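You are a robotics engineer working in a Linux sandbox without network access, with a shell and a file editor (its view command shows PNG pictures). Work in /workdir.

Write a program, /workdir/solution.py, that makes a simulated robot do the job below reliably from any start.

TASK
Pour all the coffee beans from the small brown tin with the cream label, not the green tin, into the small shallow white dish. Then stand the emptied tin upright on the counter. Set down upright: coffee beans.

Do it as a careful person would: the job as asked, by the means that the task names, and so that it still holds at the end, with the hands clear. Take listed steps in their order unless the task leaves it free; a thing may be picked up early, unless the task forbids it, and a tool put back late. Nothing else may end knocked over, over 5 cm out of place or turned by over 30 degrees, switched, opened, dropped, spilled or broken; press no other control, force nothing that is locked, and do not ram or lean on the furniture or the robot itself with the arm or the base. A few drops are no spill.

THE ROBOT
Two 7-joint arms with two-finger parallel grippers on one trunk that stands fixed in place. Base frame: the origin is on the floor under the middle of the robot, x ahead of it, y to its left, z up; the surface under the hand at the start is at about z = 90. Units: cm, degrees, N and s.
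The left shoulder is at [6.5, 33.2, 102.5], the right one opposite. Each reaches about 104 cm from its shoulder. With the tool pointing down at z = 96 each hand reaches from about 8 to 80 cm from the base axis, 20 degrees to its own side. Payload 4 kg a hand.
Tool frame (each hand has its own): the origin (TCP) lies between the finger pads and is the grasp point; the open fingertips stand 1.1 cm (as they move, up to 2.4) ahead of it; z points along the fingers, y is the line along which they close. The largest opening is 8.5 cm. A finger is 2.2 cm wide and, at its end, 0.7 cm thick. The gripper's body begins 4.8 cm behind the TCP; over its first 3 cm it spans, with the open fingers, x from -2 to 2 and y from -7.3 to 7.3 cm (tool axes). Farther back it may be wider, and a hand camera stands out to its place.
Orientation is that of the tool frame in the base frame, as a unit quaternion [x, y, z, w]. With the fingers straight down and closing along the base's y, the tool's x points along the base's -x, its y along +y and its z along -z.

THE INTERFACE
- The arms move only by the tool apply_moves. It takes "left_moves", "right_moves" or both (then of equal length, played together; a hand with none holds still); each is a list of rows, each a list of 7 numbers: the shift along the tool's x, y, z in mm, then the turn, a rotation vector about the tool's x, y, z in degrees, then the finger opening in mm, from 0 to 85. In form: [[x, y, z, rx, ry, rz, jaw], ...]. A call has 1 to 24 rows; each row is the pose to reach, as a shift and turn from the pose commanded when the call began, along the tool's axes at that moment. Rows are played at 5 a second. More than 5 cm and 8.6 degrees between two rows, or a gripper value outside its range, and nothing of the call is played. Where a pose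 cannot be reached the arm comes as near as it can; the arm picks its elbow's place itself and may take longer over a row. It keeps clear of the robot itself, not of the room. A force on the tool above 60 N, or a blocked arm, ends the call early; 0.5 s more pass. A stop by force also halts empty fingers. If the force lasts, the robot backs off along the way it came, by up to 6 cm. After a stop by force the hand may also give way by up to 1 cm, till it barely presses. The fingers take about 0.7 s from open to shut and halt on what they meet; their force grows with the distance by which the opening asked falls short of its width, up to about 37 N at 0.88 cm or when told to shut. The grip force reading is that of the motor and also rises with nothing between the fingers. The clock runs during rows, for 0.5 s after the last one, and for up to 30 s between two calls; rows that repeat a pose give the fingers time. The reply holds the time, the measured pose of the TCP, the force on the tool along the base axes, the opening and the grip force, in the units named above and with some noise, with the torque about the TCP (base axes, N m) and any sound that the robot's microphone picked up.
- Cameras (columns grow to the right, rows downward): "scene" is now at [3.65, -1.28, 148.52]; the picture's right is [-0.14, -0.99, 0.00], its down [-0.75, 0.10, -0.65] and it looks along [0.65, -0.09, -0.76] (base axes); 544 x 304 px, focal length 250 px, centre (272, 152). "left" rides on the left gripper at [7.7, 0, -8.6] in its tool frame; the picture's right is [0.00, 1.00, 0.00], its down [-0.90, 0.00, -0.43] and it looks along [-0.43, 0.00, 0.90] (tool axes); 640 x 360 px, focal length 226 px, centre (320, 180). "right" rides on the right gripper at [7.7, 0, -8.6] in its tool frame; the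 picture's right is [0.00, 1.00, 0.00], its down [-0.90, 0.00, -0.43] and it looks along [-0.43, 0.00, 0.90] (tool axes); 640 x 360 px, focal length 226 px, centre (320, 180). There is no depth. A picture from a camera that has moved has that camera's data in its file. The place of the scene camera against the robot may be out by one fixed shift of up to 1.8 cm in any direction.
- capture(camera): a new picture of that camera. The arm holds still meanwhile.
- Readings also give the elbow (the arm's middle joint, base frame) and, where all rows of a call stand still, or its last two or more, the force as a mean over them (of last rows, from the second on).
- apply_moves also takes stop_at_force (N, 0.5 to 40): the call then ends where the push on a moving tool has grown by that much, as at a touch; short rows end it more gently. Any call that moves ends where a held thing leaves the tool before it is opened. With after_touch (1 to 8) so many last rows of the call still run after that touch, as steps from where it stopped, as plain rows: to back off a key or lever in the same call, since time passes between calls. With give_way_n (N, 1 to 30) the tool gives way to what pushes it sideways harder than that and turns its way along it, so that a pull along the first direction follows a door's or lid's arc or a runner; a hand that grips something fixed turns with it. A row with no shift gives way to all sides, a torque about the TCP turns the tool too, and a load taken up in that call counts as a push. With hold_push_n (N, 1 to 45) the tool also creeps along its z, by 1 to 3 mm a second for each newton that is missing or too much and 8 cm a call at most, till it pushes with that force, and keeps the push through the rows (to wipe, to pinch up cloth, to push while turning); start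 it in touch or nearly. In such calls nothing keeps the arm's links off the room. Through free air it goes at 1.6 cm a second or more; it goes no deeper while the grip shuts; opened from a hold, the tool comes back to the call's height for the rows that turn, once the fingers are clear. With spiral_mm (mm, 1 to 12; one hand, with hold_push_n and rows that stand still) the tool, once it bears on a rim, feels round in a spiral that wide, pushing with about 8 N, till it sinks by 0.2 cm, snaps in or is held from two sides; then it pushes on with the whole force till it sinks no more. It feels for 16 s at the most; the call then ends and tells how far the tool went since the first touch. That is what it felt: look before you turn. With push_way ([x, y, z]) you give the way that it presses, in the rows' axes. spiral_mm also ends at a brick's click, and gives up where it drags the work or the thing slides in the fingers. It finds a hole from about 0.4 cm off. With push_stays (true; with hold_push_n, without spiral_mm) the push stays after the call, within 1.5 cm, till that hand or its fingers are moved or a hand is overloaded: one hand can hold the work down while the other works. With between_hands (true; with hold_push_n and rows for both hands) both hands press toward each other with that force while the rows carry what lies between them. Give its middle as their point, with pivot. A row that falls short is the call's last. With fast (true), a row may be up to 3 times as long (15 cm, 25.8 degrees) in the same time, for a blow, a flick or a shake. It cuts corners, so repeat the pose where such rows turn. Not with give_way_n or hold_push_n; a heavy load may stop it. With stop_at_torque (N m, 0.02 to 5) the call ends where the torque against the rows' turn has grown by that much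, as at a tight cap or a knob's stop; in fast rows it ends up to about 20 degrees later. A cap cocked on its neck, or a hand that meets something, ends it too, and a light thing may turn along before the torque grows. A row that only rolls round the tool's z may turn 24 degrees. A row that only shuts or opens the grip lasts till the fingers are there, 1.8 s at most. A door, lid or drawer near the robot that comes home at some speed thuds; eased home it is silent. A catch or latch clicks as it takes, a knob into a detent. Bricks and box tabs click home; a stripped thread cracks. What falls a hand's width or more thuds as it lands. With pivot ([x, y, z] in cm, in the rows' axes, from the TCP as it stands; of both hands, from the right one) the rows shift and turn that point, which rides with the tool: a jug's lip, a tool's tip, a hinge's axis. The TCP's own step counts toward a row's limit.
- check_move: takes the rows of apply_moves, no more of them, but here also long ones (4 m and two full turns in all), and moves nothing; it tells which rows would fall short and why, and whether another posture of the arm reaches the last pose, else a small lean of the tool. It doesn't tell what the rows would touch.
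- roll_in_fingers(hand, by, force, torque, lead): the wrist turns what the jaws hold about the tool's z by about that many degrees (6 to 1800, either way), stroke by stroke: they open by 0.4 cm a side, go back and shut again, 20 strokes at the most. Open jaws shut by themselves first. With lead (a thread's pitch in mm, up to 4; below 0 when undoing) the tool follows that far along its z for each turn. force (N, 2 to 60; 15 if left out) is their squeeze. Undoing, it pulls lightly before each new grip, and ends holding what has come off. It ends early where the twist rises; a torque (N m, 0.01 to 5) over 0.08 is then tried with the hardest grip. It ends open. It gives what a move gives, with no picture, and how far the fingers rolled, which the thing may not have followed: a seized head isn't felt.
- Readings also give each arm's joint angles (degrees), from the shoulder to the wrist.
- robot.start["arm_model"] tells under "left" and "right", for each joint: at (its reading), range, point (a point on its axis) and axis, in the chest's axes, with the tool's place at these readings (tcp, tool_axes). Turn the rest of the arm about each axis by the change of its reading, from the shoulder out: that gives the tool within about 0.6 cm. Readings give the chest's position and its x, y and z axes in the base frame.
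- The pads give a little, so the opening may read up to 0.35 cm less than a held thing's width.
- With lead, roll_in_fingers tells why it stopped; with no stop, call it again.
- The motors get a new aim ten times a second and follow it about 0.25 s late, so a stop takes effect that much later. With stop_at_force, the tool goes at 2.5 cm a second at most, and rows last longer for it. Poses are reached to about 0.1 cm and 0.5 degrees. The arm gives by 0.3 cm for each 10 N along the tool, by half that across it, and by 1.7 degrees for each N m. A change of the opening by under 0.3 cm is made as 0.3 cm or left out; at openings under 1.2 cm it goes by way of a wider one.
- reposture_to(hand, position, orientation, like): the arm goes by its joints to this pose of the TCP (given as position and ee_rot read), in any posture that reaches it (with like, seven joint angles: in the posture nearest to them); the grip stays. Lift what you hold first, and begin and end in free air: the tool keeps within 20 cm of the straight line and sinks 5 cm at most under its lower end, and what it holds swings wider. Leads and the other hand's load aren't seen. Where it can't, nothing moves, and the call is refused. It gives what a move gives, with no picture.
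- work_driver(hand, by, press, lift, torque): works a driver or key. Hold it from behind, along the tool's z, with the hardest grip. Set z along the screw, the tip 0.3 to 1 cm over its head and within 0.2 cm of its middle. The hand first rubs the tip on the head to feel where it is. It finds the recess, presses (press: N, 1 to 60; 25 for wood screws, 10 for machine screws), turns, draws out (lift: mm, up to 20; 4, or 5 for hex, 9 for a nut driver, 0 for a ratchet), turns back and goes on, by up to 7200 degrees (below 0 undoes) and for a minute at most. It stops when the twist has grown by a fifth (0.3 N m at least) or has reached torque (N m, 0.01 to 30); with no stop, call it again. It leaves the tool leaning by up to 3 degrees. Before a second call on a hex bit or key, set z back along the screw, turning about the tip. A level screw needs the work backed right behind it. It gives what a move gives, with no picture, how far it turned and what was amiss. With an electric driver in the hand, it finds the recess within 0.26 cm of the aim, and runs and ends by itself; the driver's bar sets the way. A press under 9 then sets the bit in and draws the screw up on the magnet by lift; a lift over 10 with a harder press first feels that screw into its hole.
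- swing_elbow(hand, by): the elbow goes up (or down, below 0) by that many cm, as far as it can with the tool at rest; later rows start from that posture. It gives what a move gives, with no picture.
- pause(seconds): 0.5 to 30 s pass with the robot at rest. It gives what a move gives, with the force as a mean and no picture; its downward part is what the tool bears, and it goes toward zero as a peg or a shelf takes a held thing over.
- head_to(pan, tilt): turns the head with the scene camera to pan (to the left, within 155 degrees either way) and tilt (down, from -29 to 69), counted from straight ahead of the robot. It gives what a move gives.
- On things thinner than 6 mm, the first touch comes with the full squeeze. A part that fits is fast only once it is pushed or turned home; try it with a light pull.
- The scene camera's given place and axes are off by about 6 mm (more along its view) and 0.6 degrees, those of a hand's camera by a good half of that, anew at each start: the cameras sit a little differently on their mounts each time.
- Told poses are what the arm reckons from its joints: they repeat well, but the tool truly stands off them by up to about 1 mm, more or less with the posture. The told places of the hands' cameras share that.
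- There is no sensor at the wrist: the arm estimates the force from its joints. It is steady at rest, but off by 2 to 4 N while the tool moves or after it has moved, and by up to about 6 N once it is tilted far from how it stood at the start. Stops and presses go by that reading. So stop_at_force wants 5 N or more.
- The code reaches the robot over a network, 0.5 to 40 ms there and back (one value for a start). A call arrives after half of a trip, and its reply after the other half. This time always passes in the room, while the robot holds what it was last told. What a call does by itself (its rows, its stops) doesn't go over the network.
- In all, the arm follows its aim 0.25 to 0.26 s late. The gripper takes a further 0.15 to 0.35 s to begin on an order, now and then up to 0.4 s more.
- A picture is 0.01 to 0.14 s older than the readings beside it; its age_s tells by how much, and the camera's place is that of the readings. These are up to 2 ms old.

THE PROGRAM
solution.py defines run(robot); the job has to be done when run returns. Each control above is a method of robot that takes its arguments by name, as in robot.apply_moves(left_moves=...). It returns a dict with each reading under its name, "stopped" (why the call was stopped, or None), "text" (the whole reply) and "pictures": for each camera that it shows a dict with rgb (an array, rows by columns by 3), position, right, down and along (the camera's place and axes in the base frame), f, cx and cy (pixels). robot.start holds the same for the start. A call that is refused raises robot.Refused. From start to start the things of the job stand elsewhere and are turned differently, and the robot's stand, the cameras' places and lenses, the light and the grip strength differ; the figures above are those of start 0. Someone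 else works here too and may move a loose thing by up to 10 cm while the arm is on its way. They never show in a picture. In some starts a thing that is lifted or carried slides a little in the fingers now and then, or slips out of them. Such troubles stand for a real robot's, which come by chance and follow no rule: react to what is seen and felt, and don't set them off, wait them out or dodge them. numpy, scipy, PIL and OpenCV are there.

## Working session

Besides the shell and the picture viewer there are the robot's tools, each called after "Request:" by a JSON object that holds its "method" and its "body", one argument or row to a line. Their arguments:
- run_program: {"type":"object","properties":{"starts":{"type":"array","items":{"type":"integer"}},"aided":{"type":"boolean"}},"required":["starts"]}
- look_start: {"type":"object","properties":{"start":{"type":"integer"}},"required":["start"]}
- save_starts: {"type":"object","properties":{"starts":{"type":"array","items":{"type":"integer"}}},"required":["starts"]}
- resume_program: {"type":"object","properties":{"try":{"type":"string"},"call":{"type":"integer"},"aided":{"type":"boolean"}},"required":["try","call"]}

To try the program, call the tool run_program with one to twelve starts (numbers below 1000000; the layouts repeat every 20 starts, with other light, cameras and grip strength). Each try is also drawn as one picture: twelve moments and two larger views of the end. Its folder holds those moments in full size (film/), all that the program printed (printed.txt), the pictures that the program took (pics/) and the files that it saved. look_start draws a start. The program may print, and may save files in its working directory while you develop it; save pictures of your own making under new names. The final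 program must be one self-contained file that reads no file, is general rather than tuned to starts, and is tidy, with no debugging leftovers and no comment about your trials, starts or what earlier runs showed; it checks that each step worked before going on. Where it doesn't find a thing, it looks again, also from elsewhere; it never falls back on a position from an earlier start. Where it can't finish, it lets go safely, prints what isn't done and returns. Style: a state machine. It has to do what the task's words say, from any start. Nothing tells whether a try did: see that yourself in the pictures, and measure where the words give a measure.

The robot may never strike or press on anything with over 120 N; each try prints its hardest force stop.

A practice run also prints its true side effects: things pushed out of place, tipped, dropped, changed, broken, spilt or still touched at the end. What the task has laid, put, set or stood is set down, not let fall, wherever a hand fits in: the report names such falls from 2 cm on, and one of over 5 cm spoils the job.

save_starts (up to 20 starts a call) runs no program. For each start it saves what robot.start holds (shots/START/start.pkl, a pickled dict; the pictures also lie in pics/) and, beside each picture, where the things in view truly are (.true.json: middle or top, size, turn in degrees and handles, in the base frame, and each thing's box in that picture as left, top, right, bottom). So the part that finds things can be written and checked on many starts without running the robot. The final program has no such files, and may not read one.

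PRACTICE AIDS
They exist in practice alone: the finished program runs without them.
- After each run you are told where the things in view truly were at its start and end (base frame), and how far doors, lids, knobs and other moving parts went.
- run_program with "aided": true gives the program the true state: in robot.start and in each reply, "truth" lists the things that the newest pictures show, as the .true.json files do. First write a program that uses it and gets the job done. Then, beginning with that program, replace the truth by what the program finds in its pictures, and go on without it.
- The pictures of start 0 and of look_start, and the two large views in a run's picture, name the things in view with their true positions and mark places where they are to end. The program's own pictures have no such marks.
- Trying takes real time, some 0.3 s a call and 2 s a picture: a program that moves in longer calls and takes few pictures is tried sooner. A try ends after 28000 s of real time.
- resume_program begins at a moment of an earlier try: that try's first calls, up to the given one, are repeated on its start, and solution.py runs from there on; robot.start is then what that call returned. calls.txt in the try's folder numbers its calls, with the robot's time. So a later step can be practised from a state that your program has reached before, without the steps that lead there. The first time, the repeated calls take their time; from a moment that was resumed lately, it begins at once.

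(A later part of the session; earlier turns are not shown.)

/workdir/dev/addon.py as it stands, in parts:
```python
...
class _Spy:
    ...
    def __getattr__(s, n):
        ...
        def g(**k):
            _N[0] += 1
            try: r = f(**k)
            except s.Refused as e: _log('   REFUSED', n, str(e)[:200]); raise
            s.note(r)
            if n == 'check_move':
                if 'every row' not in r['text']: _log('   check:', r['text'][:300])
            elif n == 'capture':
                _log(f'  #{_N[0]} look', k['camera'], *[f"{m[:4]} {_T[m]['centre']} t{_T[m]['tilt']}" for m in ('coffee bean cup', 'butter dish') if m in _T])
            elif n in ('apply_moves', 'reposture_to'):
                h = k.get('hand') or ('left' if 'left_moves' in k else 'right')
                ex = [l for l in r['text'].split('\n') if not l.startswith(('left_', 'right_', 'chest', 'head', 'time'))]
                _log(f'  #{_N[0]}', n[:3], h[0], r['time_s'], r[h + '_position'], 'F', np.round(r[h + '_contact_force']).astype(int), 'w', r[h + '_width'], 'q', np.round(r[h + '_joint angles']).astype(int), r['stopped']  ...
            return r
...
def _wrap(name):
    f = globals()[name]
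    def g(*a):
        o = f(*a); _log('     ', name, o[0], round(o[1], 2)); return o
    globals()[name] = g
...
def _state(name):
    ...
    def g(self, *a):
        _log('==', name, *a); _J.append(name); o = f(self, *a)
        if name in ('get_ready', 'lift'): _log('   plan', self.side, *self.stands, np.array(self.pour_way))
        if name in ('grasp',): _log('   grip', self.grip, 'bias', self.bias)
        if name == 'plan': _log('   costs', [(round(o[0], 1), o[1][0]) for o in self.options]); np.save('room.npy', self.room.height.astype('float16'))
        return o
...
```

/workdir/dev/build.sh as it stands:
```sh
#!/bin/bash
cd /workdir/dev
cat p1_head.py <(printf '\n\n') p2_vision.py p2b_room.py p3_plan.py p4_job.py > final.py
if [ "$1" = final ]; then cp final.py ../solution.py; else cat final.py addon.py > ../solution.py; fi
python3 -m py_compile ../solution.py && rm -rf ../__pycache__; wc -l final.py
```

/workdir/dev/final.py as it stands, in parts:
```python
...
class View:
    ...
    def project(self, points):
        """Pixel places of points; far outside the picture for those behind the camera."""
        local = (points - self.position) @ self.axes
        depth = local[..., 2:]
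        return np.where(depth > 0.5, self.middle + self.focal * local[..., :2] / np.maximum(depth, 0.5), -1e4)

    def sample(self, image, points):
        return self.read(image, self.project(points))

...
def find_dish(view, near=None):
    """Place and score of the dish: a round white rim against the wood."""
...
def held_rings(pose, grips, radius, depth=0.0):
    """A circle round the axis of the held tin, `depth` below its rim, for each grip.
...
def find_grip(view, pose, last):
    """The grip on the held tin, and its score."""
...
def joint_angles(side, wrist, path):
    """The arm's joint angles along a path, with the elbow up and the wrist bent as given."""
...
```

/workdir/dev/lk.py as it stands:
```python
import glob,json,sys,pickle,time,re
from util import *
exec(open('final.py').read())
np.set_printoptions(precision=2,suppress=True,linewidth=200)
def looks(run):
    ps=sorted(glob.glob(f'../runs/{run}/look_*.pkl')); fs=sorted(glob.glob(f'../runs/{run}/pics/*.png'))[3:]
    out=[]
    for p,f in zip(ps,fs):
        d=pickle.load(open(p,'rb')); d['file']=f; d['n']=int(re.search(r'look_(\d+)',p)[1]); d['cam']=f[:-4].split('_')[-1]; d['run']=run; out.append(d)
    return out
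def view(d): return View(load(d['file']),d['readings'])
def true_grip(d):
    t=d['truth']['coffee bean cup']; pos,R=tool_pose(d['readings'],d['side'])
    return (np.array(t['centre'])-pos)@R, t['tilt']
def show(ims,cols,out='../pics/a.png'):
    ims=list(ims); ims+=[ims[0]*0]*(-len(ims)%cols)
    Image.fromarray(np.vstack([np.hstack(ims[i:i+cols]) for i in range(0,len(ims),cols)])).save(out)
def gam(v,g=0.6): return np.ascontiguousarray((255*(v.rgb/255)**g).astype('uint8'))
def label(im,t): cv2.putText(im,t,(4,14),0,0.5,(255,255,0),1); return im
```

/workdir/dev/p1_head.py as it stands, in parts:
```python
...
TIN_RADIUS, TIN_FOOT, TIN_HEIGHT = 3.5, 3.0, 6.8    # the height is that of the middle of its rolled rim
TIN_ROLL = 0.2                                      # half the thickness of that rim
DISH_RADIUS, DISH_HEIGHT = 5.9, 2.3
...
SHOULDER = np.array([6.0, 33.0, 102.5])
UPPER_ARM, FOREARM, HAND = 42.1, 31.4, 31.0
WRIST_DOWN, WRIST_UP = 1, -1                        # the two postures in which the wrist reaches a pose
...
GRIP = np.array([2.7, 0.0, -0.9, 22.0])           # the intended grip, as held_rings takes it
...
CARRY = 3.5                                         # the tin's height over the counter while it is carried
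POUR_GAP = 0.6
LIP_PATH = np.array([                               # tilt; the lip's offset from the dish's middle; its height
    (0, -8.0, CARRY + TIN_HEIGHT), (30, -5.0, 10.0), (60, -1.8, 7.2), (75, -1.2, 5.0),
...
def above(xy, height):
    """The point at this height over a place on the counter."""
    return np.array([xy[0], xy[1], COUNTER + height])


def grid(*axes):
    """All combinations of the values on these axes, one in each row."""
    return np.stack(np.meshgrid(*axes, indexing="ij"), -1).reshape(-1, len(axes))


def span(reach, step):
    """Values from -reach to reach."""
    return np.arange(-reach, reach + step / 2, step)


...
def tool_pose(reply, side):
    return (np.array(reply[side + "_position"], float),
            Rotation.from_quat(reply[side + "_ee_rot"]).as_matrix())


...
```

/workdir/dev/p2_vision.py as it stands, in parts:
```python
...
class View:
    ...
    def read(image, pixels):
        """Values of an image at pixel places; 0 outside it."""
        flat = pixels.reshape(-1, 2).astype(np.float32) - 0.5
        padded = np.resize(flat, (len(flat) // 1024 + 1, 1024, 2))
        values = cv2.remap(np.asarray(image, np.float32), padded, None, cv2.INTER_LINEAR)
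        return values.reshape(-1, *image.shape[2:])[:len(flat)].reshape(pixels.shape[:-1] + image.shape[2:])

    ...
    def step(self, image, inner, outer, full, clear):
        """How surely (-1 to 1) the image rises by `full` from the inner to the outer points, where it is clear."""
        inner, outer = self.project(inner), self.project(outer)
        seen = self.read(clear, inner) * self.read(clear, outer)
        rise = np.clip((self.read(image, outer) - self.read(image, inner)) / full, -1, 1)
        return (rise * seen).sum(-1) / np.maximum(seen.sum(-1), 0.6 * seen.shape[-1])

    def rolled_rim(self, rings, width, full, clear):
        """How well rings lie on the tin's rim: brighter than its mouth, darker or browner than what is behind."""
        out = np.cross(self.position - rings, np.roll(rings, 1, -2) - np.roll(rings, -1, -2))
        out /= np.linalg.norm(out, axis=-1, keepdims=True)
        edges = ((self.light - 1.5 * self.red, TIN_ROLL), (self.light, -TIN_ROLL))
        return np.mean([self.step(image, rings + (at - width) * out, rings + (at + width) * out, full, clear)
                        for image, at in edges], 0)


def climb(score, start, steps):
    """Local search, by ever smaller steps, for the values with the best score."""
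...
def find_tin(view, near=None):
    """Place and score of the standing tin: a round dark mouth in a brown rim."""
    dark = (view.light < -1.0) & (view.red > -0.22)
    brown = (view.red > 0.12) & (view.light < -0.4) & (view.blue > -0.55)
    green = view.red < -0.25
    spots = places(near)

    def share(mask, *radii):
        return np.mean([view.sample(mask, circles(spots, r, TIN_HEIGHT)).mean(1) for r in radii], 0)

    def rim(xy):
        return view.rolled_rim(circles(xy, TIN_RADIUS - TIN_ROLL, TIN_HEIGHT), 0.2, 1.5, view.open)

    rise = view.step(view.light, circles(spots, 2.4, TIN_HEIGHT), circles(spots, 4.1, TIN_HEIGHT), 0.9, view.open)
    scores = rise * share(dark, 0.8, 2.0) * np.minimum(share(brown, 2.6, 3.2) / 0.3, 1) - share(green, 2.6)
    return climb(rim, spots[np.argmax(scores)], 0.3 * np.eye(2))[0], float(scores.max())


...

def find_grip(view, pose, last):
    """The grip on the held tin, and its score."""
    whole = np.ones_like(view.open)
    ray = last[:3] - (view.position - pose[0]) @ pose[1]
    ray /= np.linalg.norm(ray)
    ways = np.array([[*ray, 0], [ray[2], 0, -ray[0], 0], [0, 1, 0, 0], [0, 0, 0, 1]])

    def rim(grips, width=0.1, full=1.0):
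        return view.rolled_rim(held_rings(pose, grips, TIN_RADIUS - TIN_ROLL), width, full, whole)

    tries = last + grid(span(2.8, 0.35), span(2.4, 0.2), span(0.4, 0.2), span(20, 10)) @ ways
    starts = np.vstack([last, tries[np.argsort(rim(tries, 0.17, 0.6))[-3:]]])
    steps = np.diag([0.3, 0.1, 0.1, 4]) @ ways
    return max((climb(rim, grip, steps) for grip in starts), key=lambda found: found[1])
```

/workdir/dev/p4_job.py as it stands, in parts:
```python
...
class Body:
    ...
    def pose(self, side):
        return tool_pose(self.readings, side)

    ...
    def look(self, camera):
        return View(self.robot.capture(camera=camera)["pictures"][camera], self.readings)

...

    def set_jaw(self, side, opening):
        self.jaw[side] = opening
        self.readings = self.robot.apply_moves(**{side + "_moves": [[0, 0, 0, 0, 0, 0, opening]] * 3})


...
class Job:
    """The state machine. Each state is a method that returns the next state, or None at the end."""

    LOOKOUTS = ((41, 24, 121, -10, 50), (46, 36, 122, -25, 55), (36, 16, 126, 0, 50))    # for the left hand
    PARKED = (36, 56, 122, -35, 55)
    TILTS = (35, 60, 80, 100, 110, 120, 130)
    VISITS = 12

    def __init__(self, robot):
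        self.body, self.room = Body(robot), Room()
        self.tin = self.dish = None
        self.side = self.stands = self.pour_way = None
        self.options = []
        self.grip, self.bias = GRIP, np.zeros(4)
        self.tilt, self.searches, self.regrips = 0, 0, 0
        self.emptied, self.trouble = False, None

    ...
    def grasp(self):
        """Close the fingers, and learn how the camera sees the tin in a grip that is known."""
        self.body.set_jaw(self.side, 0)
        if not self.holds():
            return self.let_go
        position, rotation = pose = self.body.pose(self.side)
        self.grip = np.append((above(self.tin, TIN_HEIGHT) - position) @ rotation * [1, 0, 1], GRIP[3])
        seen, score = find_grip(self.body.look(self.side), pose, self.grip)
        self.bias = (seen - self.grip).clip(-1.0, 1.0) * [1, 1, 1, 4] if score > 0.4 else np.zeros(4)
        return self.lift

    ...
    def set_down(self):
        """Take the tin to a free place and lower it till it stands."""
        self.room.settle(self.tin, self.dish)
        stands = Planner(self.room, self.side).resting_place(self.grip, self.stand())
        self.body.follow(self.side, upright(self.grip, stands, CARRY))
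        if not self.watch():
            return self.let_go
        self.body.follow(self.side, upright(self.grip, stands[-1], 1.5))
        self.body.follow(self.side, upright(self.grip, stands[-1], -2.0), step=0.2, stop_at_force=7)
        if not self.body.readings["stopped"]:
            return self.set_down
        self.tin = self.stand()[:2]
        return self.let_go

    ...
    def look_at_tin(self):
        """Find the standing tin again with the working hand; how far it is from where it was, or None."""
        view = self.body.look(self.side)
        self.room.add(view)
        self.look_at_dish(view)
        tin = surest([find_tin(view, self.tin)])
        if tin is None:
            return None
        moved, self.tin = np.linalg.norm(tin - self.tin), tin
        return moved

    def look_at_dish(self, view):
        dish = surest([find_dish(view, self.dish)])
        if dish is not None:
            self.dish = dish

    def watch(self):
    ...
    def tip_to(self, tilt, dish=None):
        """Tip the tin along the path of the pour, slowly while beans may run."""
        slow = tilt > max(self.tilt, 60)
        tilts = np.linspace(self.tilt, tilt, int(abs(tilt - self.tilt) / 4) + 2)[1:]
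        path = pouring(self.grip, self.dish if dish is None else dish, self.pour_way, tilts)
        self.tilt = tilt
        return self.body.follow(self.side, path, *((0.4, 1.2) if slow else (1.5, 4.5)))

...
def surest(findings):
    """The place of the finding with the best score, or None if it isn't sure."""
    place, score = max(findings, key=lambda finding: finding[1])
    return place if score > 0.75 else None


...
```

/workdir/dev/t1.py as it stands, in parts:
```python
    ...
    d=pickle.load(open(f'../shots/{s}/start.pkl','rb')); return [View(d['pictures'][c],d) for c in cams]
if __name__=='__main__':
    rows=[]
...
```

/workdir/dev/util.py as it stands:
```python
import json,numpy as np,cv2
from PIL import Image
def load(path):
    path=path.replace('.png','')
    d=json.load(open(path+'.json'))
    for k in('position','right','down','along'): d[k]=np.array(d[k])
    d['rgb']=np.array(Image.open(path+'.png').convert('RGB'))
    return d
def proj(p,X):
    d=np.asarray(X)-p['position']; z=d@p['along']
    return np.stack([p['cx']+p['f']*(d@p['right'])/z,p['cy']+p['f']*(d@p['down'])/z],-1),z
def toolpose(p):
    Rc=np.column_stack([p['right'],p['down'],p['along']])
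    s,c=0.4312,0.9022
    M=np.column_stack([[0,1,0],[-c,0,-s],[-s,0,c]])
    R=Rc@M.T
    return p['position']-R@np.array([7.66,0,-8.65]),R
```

View /workdir/pics/a.png

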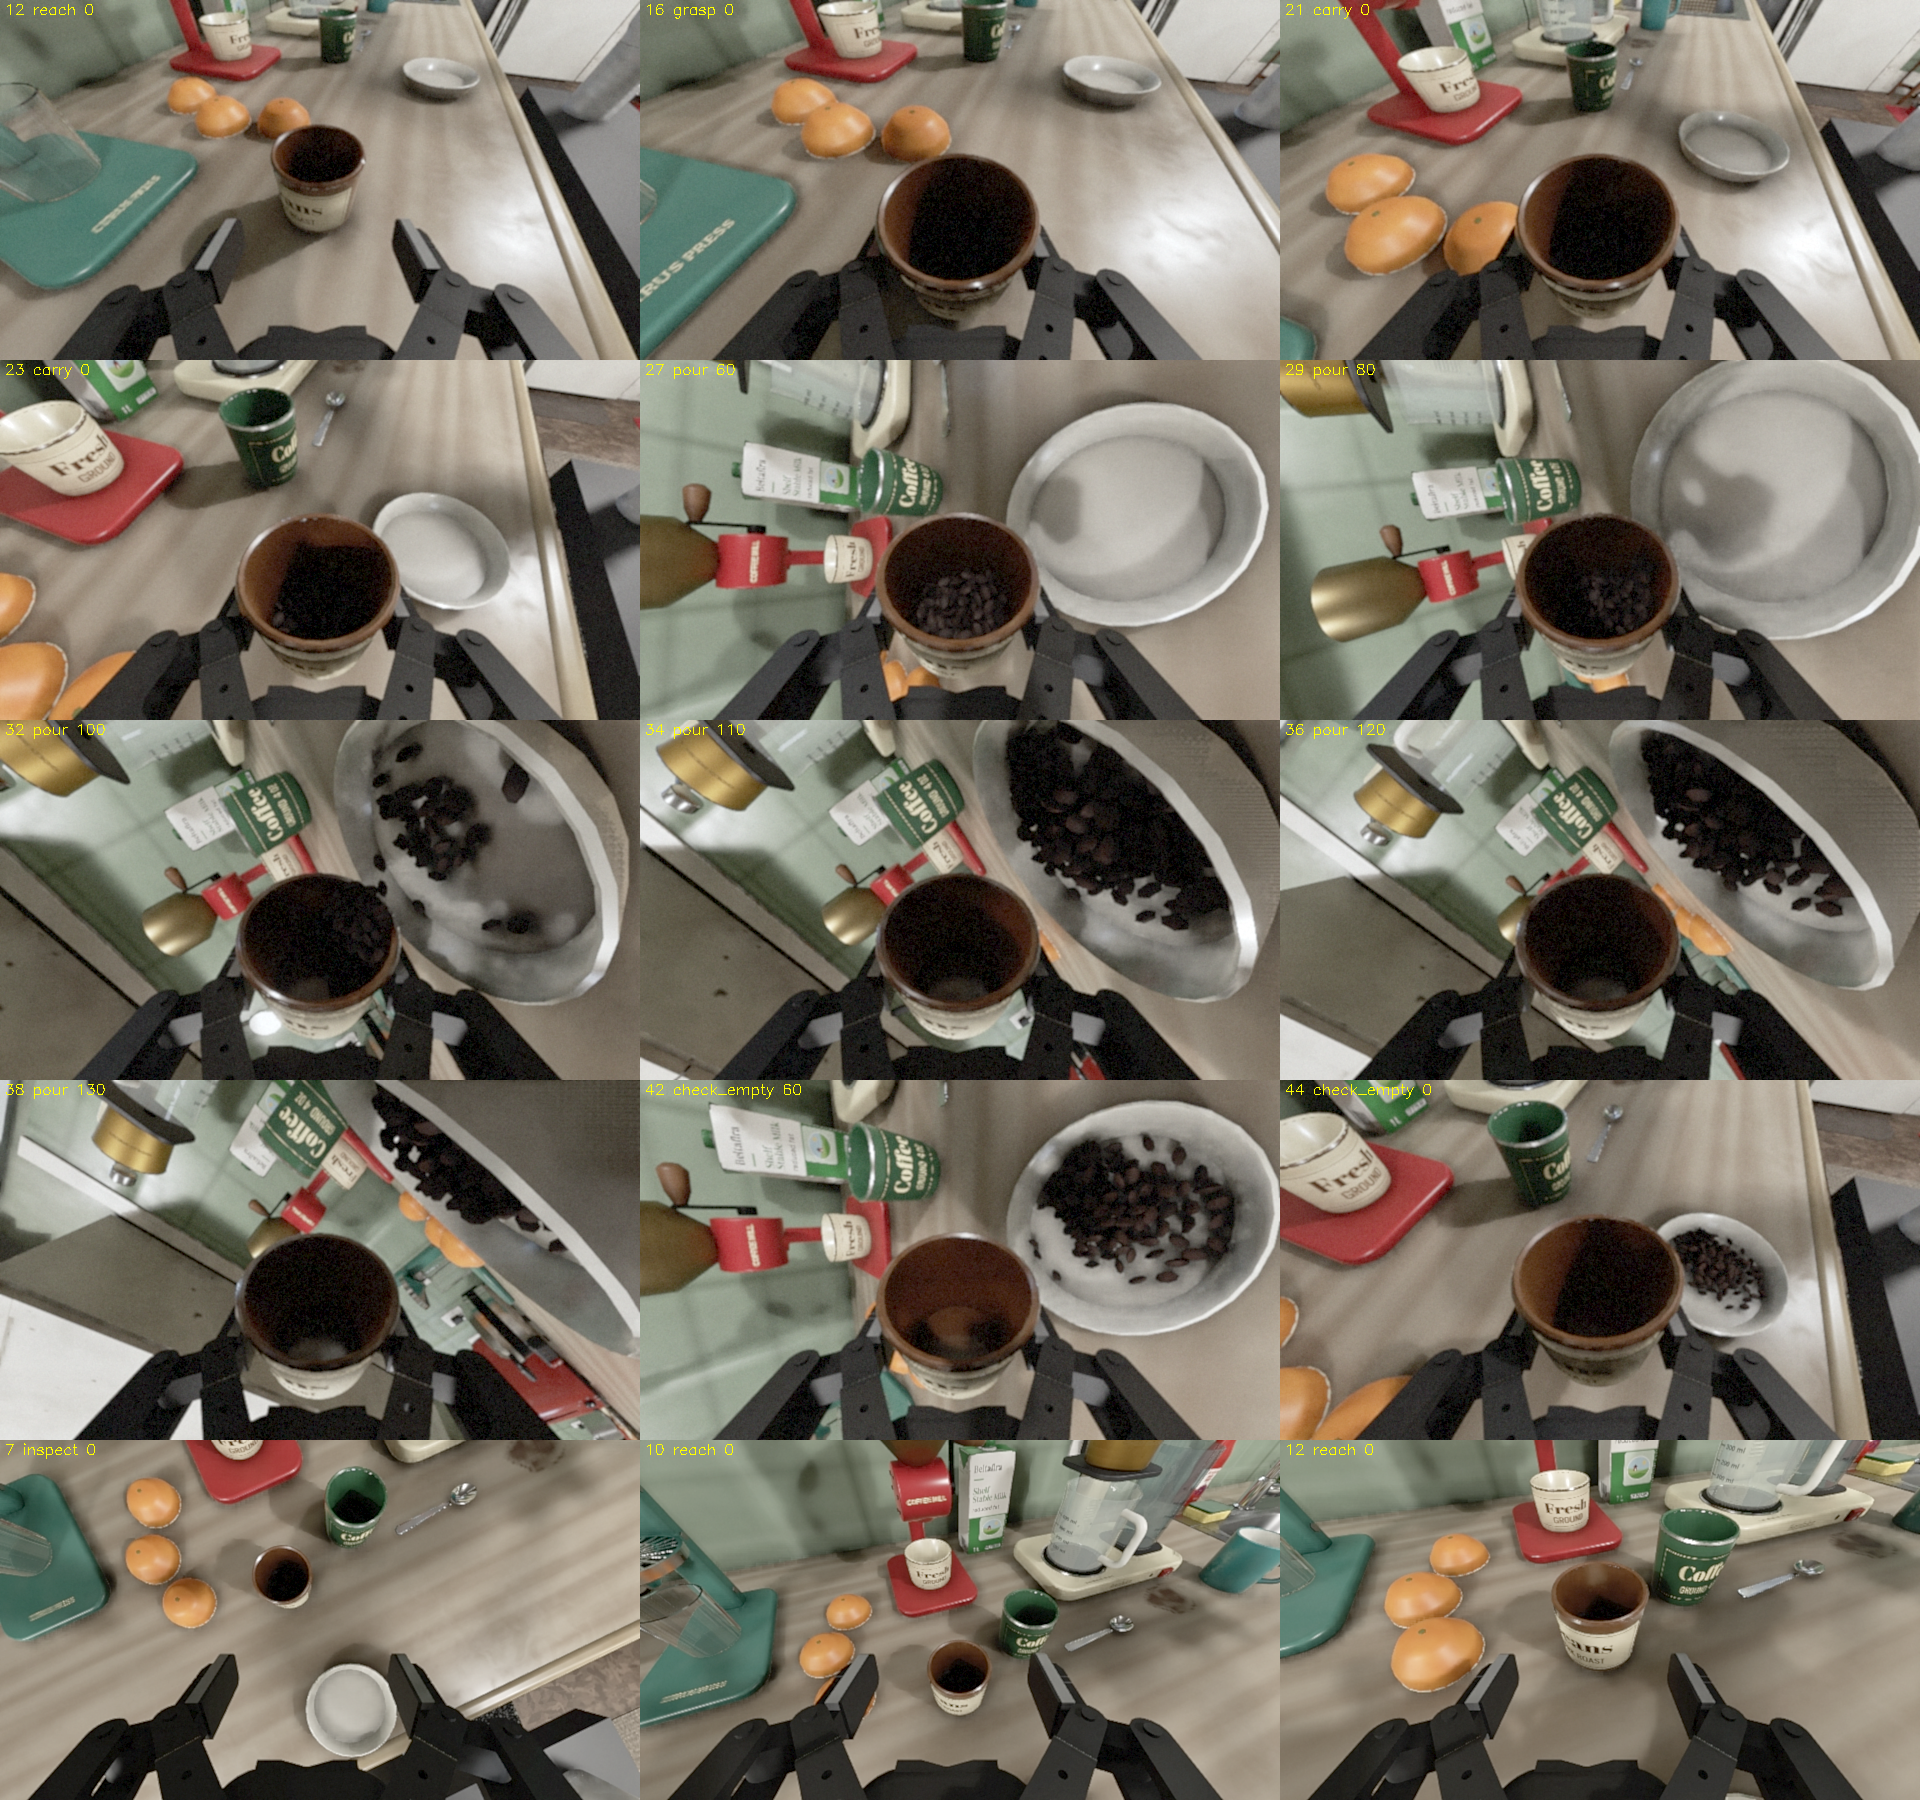

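```bash
cd /workdir/dev; cat > t7.py <<'EOF'
from lk import *
from scipy.optimize import least_squares
def refine(view,pose,grip,mode):
    lin=cv2.GaussianBlur(view.rgb,(0,0),0.8)
    offs=span(0.3,0.02)
    def edges(g,shift=0):
        rings=held_rings(pose,g[None],TIN_RADIUS-TIN_ROLL)[0]
        out=np.cross(view.position-rings,np.roll(rings,1,-2)-np.roll(rings,-1,-2)); out/=np.linalg.norm(out,axis=-1,keepdims=True)
        a=abs(np.arange(60)*6.-180)  # 0 = near side
        far=a>mode[0]; near=a<mode[1]
        P=np.vstack([rings[far]+TIN_ROLL*out[far],rings[near]-TIN_ROLL*out[near]]); O=np.vstack([out[far],out[near]])
        return P,O,far.sum()
    g=grip.copy()
    for it in range(2):
        P,O,nf=edges(g)
        pts=P[:,None]+offs[:,None]*O[:,None]
        prof=view.sample(lin,pts)
        d=np.gradient(prof,axis=1)
        s=np.concatenate([np.linalg.norm(d[:nf],axis=2) if mode[2] else d[:nf,:,1:].mean(2),d[nf:,:,0]])
        s=s*np.exp(-(offs/0.3)**2)
        k=s.argmax(1); px=view.project(pts[np.arange(len(k)),k]); n=view.project(P+0.1*O)-view.project(P); n/=np.linalg.norm(n,axis=1,keepdims=True)
        w=np.clip(s.max(1)/1.5,0,1)
        r=least_squares(lambda x:w*((view.project(edges(x)[0])-px)*n).sum(1),g,loss='cauchy',f_scale=0.7,x_scale=[1,1,1,20]); g=r.x
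    return g,(abs(r.fun)<1).mean()
if __name__=='__main__':
    L=[d for d in looks('008_start0') if 16<=d['n']<=46 and d['cam']=='left']
    for d in L:
        v=view(d); pose=tool_pose(d['readings'],'left'); g,sc=find_grip(v,pose,GRIP)
        print(d['n'],true_grip(d)[0],g,*[(lambda o:f'{o[0]} {o[1]:.2f}')(refine(v,pose,g,m)) for m in((70,70,0),(70,70,1),(80,100,1))])
EOF
python3 t7.py
```

```text
16 [-0.41 -0.09  0.42] [ 2.21  0.04  0.56 18.  ] [ 2.02  0.03  0.34 26.22] 0.65 [ 2.03  0.04  0.33 25.83] 0.70 [ 2.03  0.04  0.32 25.59] 0.62
18 [-0.36 -0.09  0.4 ] [ 1.67 -0.01  0.61 35.5 ] [ 2.01  0.04  0.34 26.93] 0.63 [ 2.02  0.03  0.34 27.01] 0.62 [ 2.03  0.04  0.33 26.62] 0.56
21 [-0.41 -0.06  0.48] [ 1.87 -0.08  0.95 28.  ] [ 1.93 -0.02  0.42 29.04] 0.63 [ 1.94 -0.01  0.43 28.73] 0.63 [ 1.98 -0.01  0.38 27.86] 0.53
23 [-0.42 -0.03  0.47] [ 2.43 -0.09 -0.27 16.  ] [ 2.36 -0.11 -0.13 18.49] 0.68 [ 2.34 -0.11 -0.12 18.31] 0.73 [ 2.38 -0.11 -0.16 17.83] 0.64
25 [-0.44 -0.06  0.55] [ 2.38 -0.2  -0.08 26.5 ] [ 2.33 -0.15 -0.15 18.45] 0.70 [ 2.39 -0.14 -0.13 21.68] 0.72 [ 2.46 -0.15 -0.2  20.62] 0.62
27 [-0.42  0.01  0.57] [ 2.24 -0.09  0.01 20.  ] [ 2.28 -0.15 -0.01 19.34] 0.67 [ 2.35 -0.16 -0.08 18.55] 0.72 [ 2.41 -0.16 -0.14 17.89] 0.65
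29 [-0.32  0.06  0.54] [ 2.37 -0.19 -0.01 28.5 ] [ 2.38 -0.19 -0.1  20.75] 0.65 [ 2.4  -0.18 -0.11 20.73] 0.70 [ 2.45 -0.18 -0.16 20.1 ] 0.65
32 [-0.33  0.05  0.56] [ 2.32 -0.24 -0.09 24.  ] [ 2.27 -0.21 -0.11 24.28] 0.73 [ 2.28 -0.21 -0.12 24.14] 0.73 [ 2.36 -0.23 -0.2  22.86] 0.65
34 [-0.32 -0.01  0.54] [ 2.05 -0.09  0.18 28.5 ] [ 2.29 -0.19 -0.12 24.  ] 0.57 [ 2.28 -0.18 -0.12 24.4 ] 0.62 [ 2.34 -0.2  -0.17 23.4 ] 0.56
36 [-0.29  0.06  0.53] [ 2.26 -0.19  0.04 31.  ] [ 2.23 -0.19 -0.06 24.4 ] 0.53 [ 2.28 -0.2  -0.11 23.79] 0.58 [ 2.33 -0.21 -0.18 22.91] 0.53
38 [-0.29  0.06  0.59] [ 2.29 -0.2   0.04 25.  ] [ 2.26 -0.16 -0.03 23.46] 0.62 [ 2.32 -0.18 -0.08 22.7 ] 0.62 [ 2.37 -0.19 -0.13 21.93] 0.62
39 [-0.29  0.06  0.59] [ 2.3  -0.11 -0.09 19.  ] [ 2.25 -0.16 -0.04 23.54] 0.63 [ 2.33 -0.18 -0.1  22.33] 0.58 [ 2.38 -0.19 -0.14 21.27] 0.61
42 [-0.34  0.03  0.56] [ 2.44 -0.17 -0.13 25.  ] [ 2.4  -0.15 -0.15 18.38] 0.65 [ 2.43 -0.16 -0.12 21.84] 0.78 [ 2.49 -0.15 -0.18 20.92] 0.74
44 [ 0.69 -0.09  0.41] [ 3.21 -0.1  -0.02 20.  ] [ 3.33 -0.13 -0.06 19.53] 0.58 [ 3.4  -0.1  -0.17 18.53] 0.58 [ 3.44 -0.09 -0.23 17.78] 0.55
46 [ 0.71 -0.03  0.4 ] [ 3.43 -0.11 -0.24 17.  ] [ 3.38 -0.14 -0.12 19.02] 0.62 [ 3.36 -0.15 -0.1  18.98] 0.62 [ 3.54 -0.06 -0.38 16.54] 0.56
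```

```bash
cd /workdir/dev; cat > t8.py <<'EOF'
from t7 import *
L=[d for d in looks('008_start0') if d['n'] in (16,21,23,27,32,36,42,44)]
ims=[]
for d in L:
    v=view(d); pose=tool_pose(d['readings'],'left'); print(d['n'],(v.position-pose[0])@pose[1],np.round(pose[1].T@v.axes[:,2],4), np.round(v.axes.T@v.axes,4).ravel()[[0,1,2,4,5,8]],v.focal)
    g,sc=find_grip(v,pose,GRIP); g,_=refine(v,pose,g,(70,70,1))
    S=3; im=cv2.resize(gam(v),None,fx=S,fy=S,interpolation=cv2.INTER_CUBIC)
    rings=held_rings(pose,g[None],TIN_RADIUS-TIN_ROLL)[0]
    out=np.cross(v.position-rings,np.roll(rings,1,-2)-np.roll(rings,-1,-2)); out/=np.linalg.norm(out,axis=-1,keepdims=True)
    for P in(rings+TIN_ROLL*out,rings-TIN_ROLL*out,held_rings(pose,g[None],TIN_FOOT,6.8)[0]):
        for q in v.project(P): cv2.circle(im,tuple((q*S).astype(int)),1,(0,255,0),-1)
    ims.append(label(np.ascontiguousarray(im[135*S:335*S,230*S:410*S]),f"{d['n']} {g}"))
show(ims,4)
EOF
python3 t8.py
```

```text
16 [ 7.72 -0.01 -8.51] [-0.43 -0.    0.9 ] [ 1. -0.  0.  1. -0.  1.] 225.5
21 [ 7.74 -0.02 -8.49] [-0.43 -0.    0.9 ] [ 1.  0.  0.  1. -0.  1.] 225.5
23 [ 7.75 -0.02 -8.5 ] [-0.43 -0.    0.9 ] [ 1.  0. -0.  1.  0.  1.] 225.5
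27 [ 7.74 -0.08 -8.51] [-0.43 -0.    0.9 ] [ 1.  0.  0.  1. -0.  1.] 225.5
32 [ 7.7  -0.06 -8.53] [-0.43 -0.    0.9 ] [ 1.  0.  0.  1. -0.  1.] 225.5
36 [ 7.69 -0.09 -8.51] [-0.43 -0.    0.9 ] [ 1.  0. -0.  1. -0.  1.] 225.5
42 [ 7.75 -0.07 -8.52] [-0.43 -0.    0.9 ] [ 1. -0. -0.  1. -0.  1.] 225.5
44 [ 7.74 -0.02 -8.5 ] [-0.43 -0.    0.9 ] [ 1. -0. -0.  1.  0.  1.] 225.5
```

View /workdir/pics/a.png

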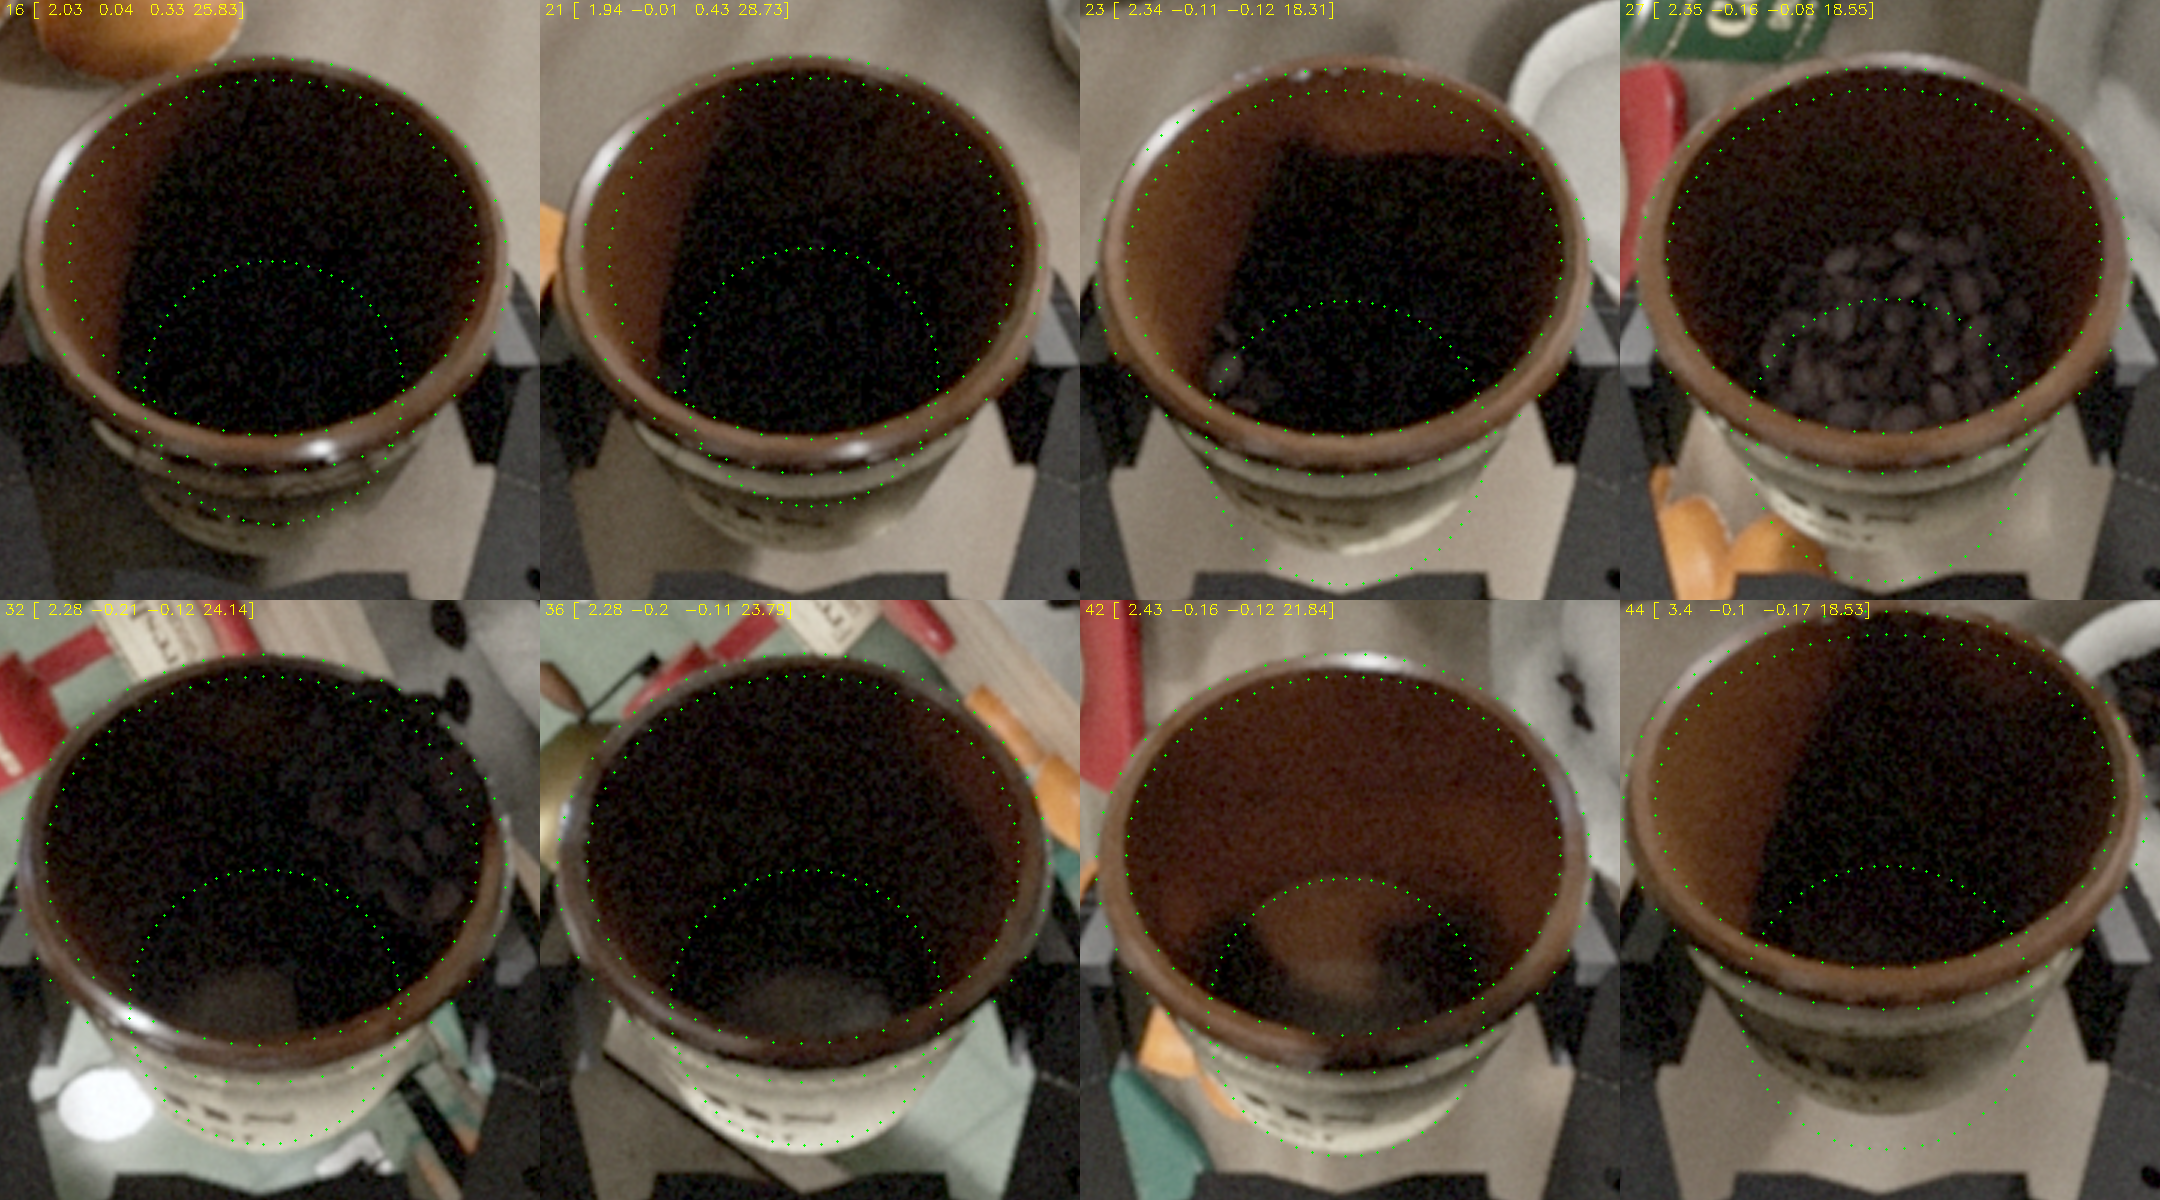

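```bash
cd /workdir/dev; python3 - <<'EOF'
s=open('p2_vision.py').read()
s=s.replace('''    def rolled_rim(self, rings, width, full, clear):
        """How well rings lie on the tin's rim: brighter than its mouth, darker or browner than what is behind."""
        out = np.cross(self.position - rings, np.roll(rings, 1, -2) - np.roll(rings, -1, -2))
        out /= np.linalg.norm(out, axis=-1, keepdims=True)
''','''    def outward(self, rings):
        """At each point of these rings, the unit vector that leads out of the ring as it is seen from here."""
        out = np.cross(self.position - rings, np.roll(rings, 1, -2) - np.roll(rings, -1, -2))
        return out / np.linalg.norm(out, axis=-1, keepdims=True)

    def rolled_rim(self, rings, width, full, clear):
        """How well rings lie on the tin's rim: brighter than its mouth, darker or browner than what is behind."""
        out = self.outward(rings)
''')
s=s.replace('''    scores = rise * share(dark, 0.8, 2.0) * np''','''    scores = rise * share(dark | brown, 0.8, 2.0) * np''')
s=s[:s.index('def find_grip')]+'''def grip_scores(view, pose, grips, blur=1.0):
    """How well each grip fits the held tin's rim and the near edge of its foot in the picture."""
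    whole = np.ones_like(view.open)
    rim = view.rolled_rim(held_rings(pose, grips, TIN_RADIUS - TIN_ROLL), 0.1 * blur, 1.0 / blur, whole)
    feet = held_rings(pose, grips, TIN_FOOT, TIN_HEIGHT)
    arcs = np.arange(20, 41).reshape(3, 7)
    feet, out = feet[:, arcs], 0.15 * blur * view.outward(feet)[:, arcs]
    return rim + 0.15 * abs(view.step(view.light, feet - out, feet + out, 0.5, whole)).mean(1)


def find_grip(view, pose, last, may_turn=True):
    """The grip on the held tin that fits best near the last one, and its score."""
    ray = last[:3] - (view.position - pose[0]) @ pose[1]
    ray /= np.linalg.norm(ray)
    ways = np.array([[*ray, 0], [ray[2], 0, -ray[0], 0], [0, 1, 0, 0], [0, 0, 0, may_turn]])

    def score(grips, blur=1.0):
        return grip_scores(view, pose, grips, blur) - 0.003 * abs(grips[:, 3] - last[3])

    tries = last + grid(span(2.8, 0.35), span(2.4, 0.2), span(0.4, 0.2), span(21 * may_turn, 7)) @ ways
    starts = np.vstack([last, tries[np.argsort(score(tries, 1.7))[-5:]]])
    steps = np.diag([0.3, 0.1, 0.1, 3]) @ ways
    return max((climb(score, grip, steps) for grip in starts), key=lambda found: found[1])
'''
open('p2_vision.py','w').write(s)
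EOF
./build.sh; cat > t9.py <<'EOF'
from lk import *
for run in sys.argv[1:]:
    last=None
    for d in looks(run):
        if d['state'] not in('grasp','lift','carry','pour','check_empty','set_down') or d['cam']!=d['side']: continue
        v=view(d); pose=tool_pose(d['readings'],d['side']); t=time.time()
        if d['state']=='grasp': last,sc=find_grip(v,pose,GRIP,False); g=last
        else: g,sc=find_grip(v,pose,last)
        old=grip_scores(v,pose,last[None])[0]
        print(d['n'],d['tilt'],true_grip(d)[0],g,round(sc,2),round(old,2),'NEW' if sc>old+0.2 else '',round(time.time()-t,2))
        if sc>old+0.2: last=g
EOF
python3 t9.py 008_start0; python3 - <<'EOF'
from lk import *
for r in ('008_start0','008_start2'):
  for d in looks(r)[:8]:
    if d['state'] in('reach','inspect'): print(d['n'],find_tin(view(d),d['tin']))
EOF
```

```text
840 final.py
16 0 [-0.41 -0.09  0.42] [ 2.12  0.06  0.64 22.  ] 0.63 0.63  0.18
18 0 [-0.36 -0.09  0.4 ] [ 2.48 -0.13 -0.19 22.38] 0.7 0.63  0.51
21 0 [-0.41 -0.06  0.48] [ 1.99 -0.02  0.23 23.  ] 0.67 0.64  0.49
23 0 [-0.42 -0.03  0.47] [ 2.51 -0.15 -0.12 23.12] 0.68 0.57  0.43
25 35 [-0.44 -0.06  0.55] [ 2.39 -0.19 -0.09 25.38] 0.75 0.54 NEW 0.42
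27 60 [-0.42  0.01  0.57] [ 2.56 -0.25 -0.15 25.38] 0.67 0.53  0.43
29 80 [-0.32  0.06  0.54] [ 2.36 -0.22 -0.05 25.38] 0.74 0.74  0.45
32 100 [-0.33  0.05  0.56] [ 2.37 -0.23 -0.15 22.38] 0.69 0.62  0.45
34 110 [-0.32 -0.01  0.54] [ 1.9  -0.06  0.33 32.38] 0.65 0.61  0.4
36 120 [-0.29  0.06  0.53] [ 2.24 -0.19  0.05 32.38] 0.69 0.59  0.4
38 130 [-0.29  0.06  0.59] [ 2.14 -0.18  0.07 20.25] 0.64 0.55  0.42
39 130 [-0.29  0.06  0.59] [ 2.28 -0.11 -0.06 20.62] 0.65 0.54  0.46
42 60 [-0.34  0.03  0.56] [ 2.45 -0.17 -0.13 25.38] 0.73 0.72  0.41
44 0 [ 0.69 -0.09  0.41] [ 3.45 -0.2  -0.09 23.5 ] 0.73 0.1 NEW 0.42
46 0 [ 0.71 -0.03  0.4 ] [ 3.58 -0.13 -0.23 22.38] 0.72 0.67  0.41
7 (array([60.18, 32.66]), 1.0)
10 (array([60.51, 32.48]), 1.0)
12 (array([60.5 , 32.83]), 1.0)
14 (array([60.08, 33.04]), 0.9908097386360168)
7 (array([65.95,  2.71]), 1.0)
10 (array([66.14,  2.65]), 0.9964025020599365)
12 (array([65.94,  2.81]), 0.762464702129364)
21 (array([65.99,  2.74]), 1.0)
```

```bash
cd /workdir/dev; python3 - <<'EOF'
s=open('p4_job.py').read()
s=s.replace('''        seen, score = find_grip(self.body.look(self.side), pose, self.grip)
        self.bias = (seen - self.grip).clip(-1.0, 1.0) * [1, 1, 1, 4] if score > 0.4 else np.zeros(4)
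''','''        self.seen, _ = find_grip(self.body.look(self.side), pose, self.grip, may_turn=False)
        self.bias = (self.seen - self.grip).clip(-0.8, 0.8)
''')
s=s.replace('''        view = self.body.look(self.side)
        seen, score = find_grip(view, self.body.pose(self.side), self.grip + self.bias)
        if score > 0.4 and (abs(seen - self.bias - self.grip) > [0.3, 0.3, 0.4, 7]).any():
            self.grip = seen - self.bias
''','''        view, pose = self.body.look(self.side), self.body.pose(self.side)
        seen, score = find_grip(view, pose, self.seen)
        if score > max(grip_scores(view, pose, self.seen[None])[0] + 0.27, 0.45):
            self.seen, self.grip = seen, seen - self.bias
''')
s=s.replace("self.grip, self.bias = GRIP, np.zeros(4)","self.grip, self.seen, self.bias = GRIP, GRIP, np.zeros(4)")
s=s.replace('''        tin = surest([find_tin(view, self.tin)])
        if tin is None:
            return None
        moved, self.tin = np.linalg.norm(tin - self.tin), tin
        return moved
''','''        tin, score = find_tin(view, self.tin)
        moved = np.linalg.norm(tin - self.tin)
        if score < (0.5 if moved < 2 else SURE):
            return None
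        self.tin = tin
        return moved
''')
s=s.replace('''        dish = surest([find_dish(view, self.dish)])
        if dish is not None:
            self.dish = dish
''','''        """Note where the dish is, if this view shows it well or shows that it was moved."""
        dish, score = find_dish(view, self.dish)
        offset = view.position - above(dish, DISH_HEIGHT)
        steep = offset[2] > 0.8 * np.linalg.norm(offset[:2])
        if score > SURE and (steep or np.linalg.norm(dish - self.dish) > 3):
            self.dish = dish
''')
s=s.replace("score > 0.75 else None","score > SURE else None")
s=s.replace('''    def set_jaw(''','''    def raise_elbow(self, side):
        """Bring the elbow back up if it has wandered down."""
        lean = joint_angles(side, WRIST_UP, self.pose(side))[0, 1]
        sunk = SHOULDER[2] + UPPER_ARM * np.cos(np.radians(lean)) - self.readings[side + "_elbow"][2]
        if sunk > 3:
            self.readings = self.robot.swing_elbow(hand=side, by=float(sunk))

    def set_jaw(''')
s=s.replace('''        slow = tilt > max(self.tilt, 60)
''','''        if self.tilt <= 80:
            self.body.raise_elbow(self.side)
        slow = tilt > max(self.tilt, 60)
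''')
s=s.replace('''        """Take the tin to a free place and lower it till it stands."""
''','''        """Take the tin to a free place and lower it till it stands."""
        self.body.raise_elbow(self.side)
''')
s=s.replace("VISITS = 12","VISITS = 6")
open('p4_job.py','w').write(s)
s=open('p1_head.py').read()
s=s.replace("POUR_GAP = 0.6\n","POUR_GAP = 0.6                                      # left between the hand or tin and the dish\nSURE = 0.75                                         # the score from which a thing counts as found\n")
open('p1_head.py','w').write(s)
s=open('addon.py').read()
s=s.replace("('apply_moves', 'reposture_to')","('apply_moves', 'reposture_to', 'swing_elbow')").replace("('left_', 'right_', 'chest', 'head', 'time')","('left_', 'right_', 'chest', 'head', 'time', 'left joints', 'right joints')")
s=s.replace("r['stopped'] or ''","'e', round(r[h + '_elbow'][2]), (r['stopped'] or '')[:90]")
s=s.replace("def g(*a):\n        o = f(*a)","def g(*a, **k):\n        o = f(*a, **k)")
s=s.replace("[(round(o[0], 1), o[1][0]) for o in self.options]","*[f'{o[0]:.1f}{o[1][0]}' for o in self.options]")
open('addon.py','w').write(s)
EOF
./build.sh
```

```text
855 final.py
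```

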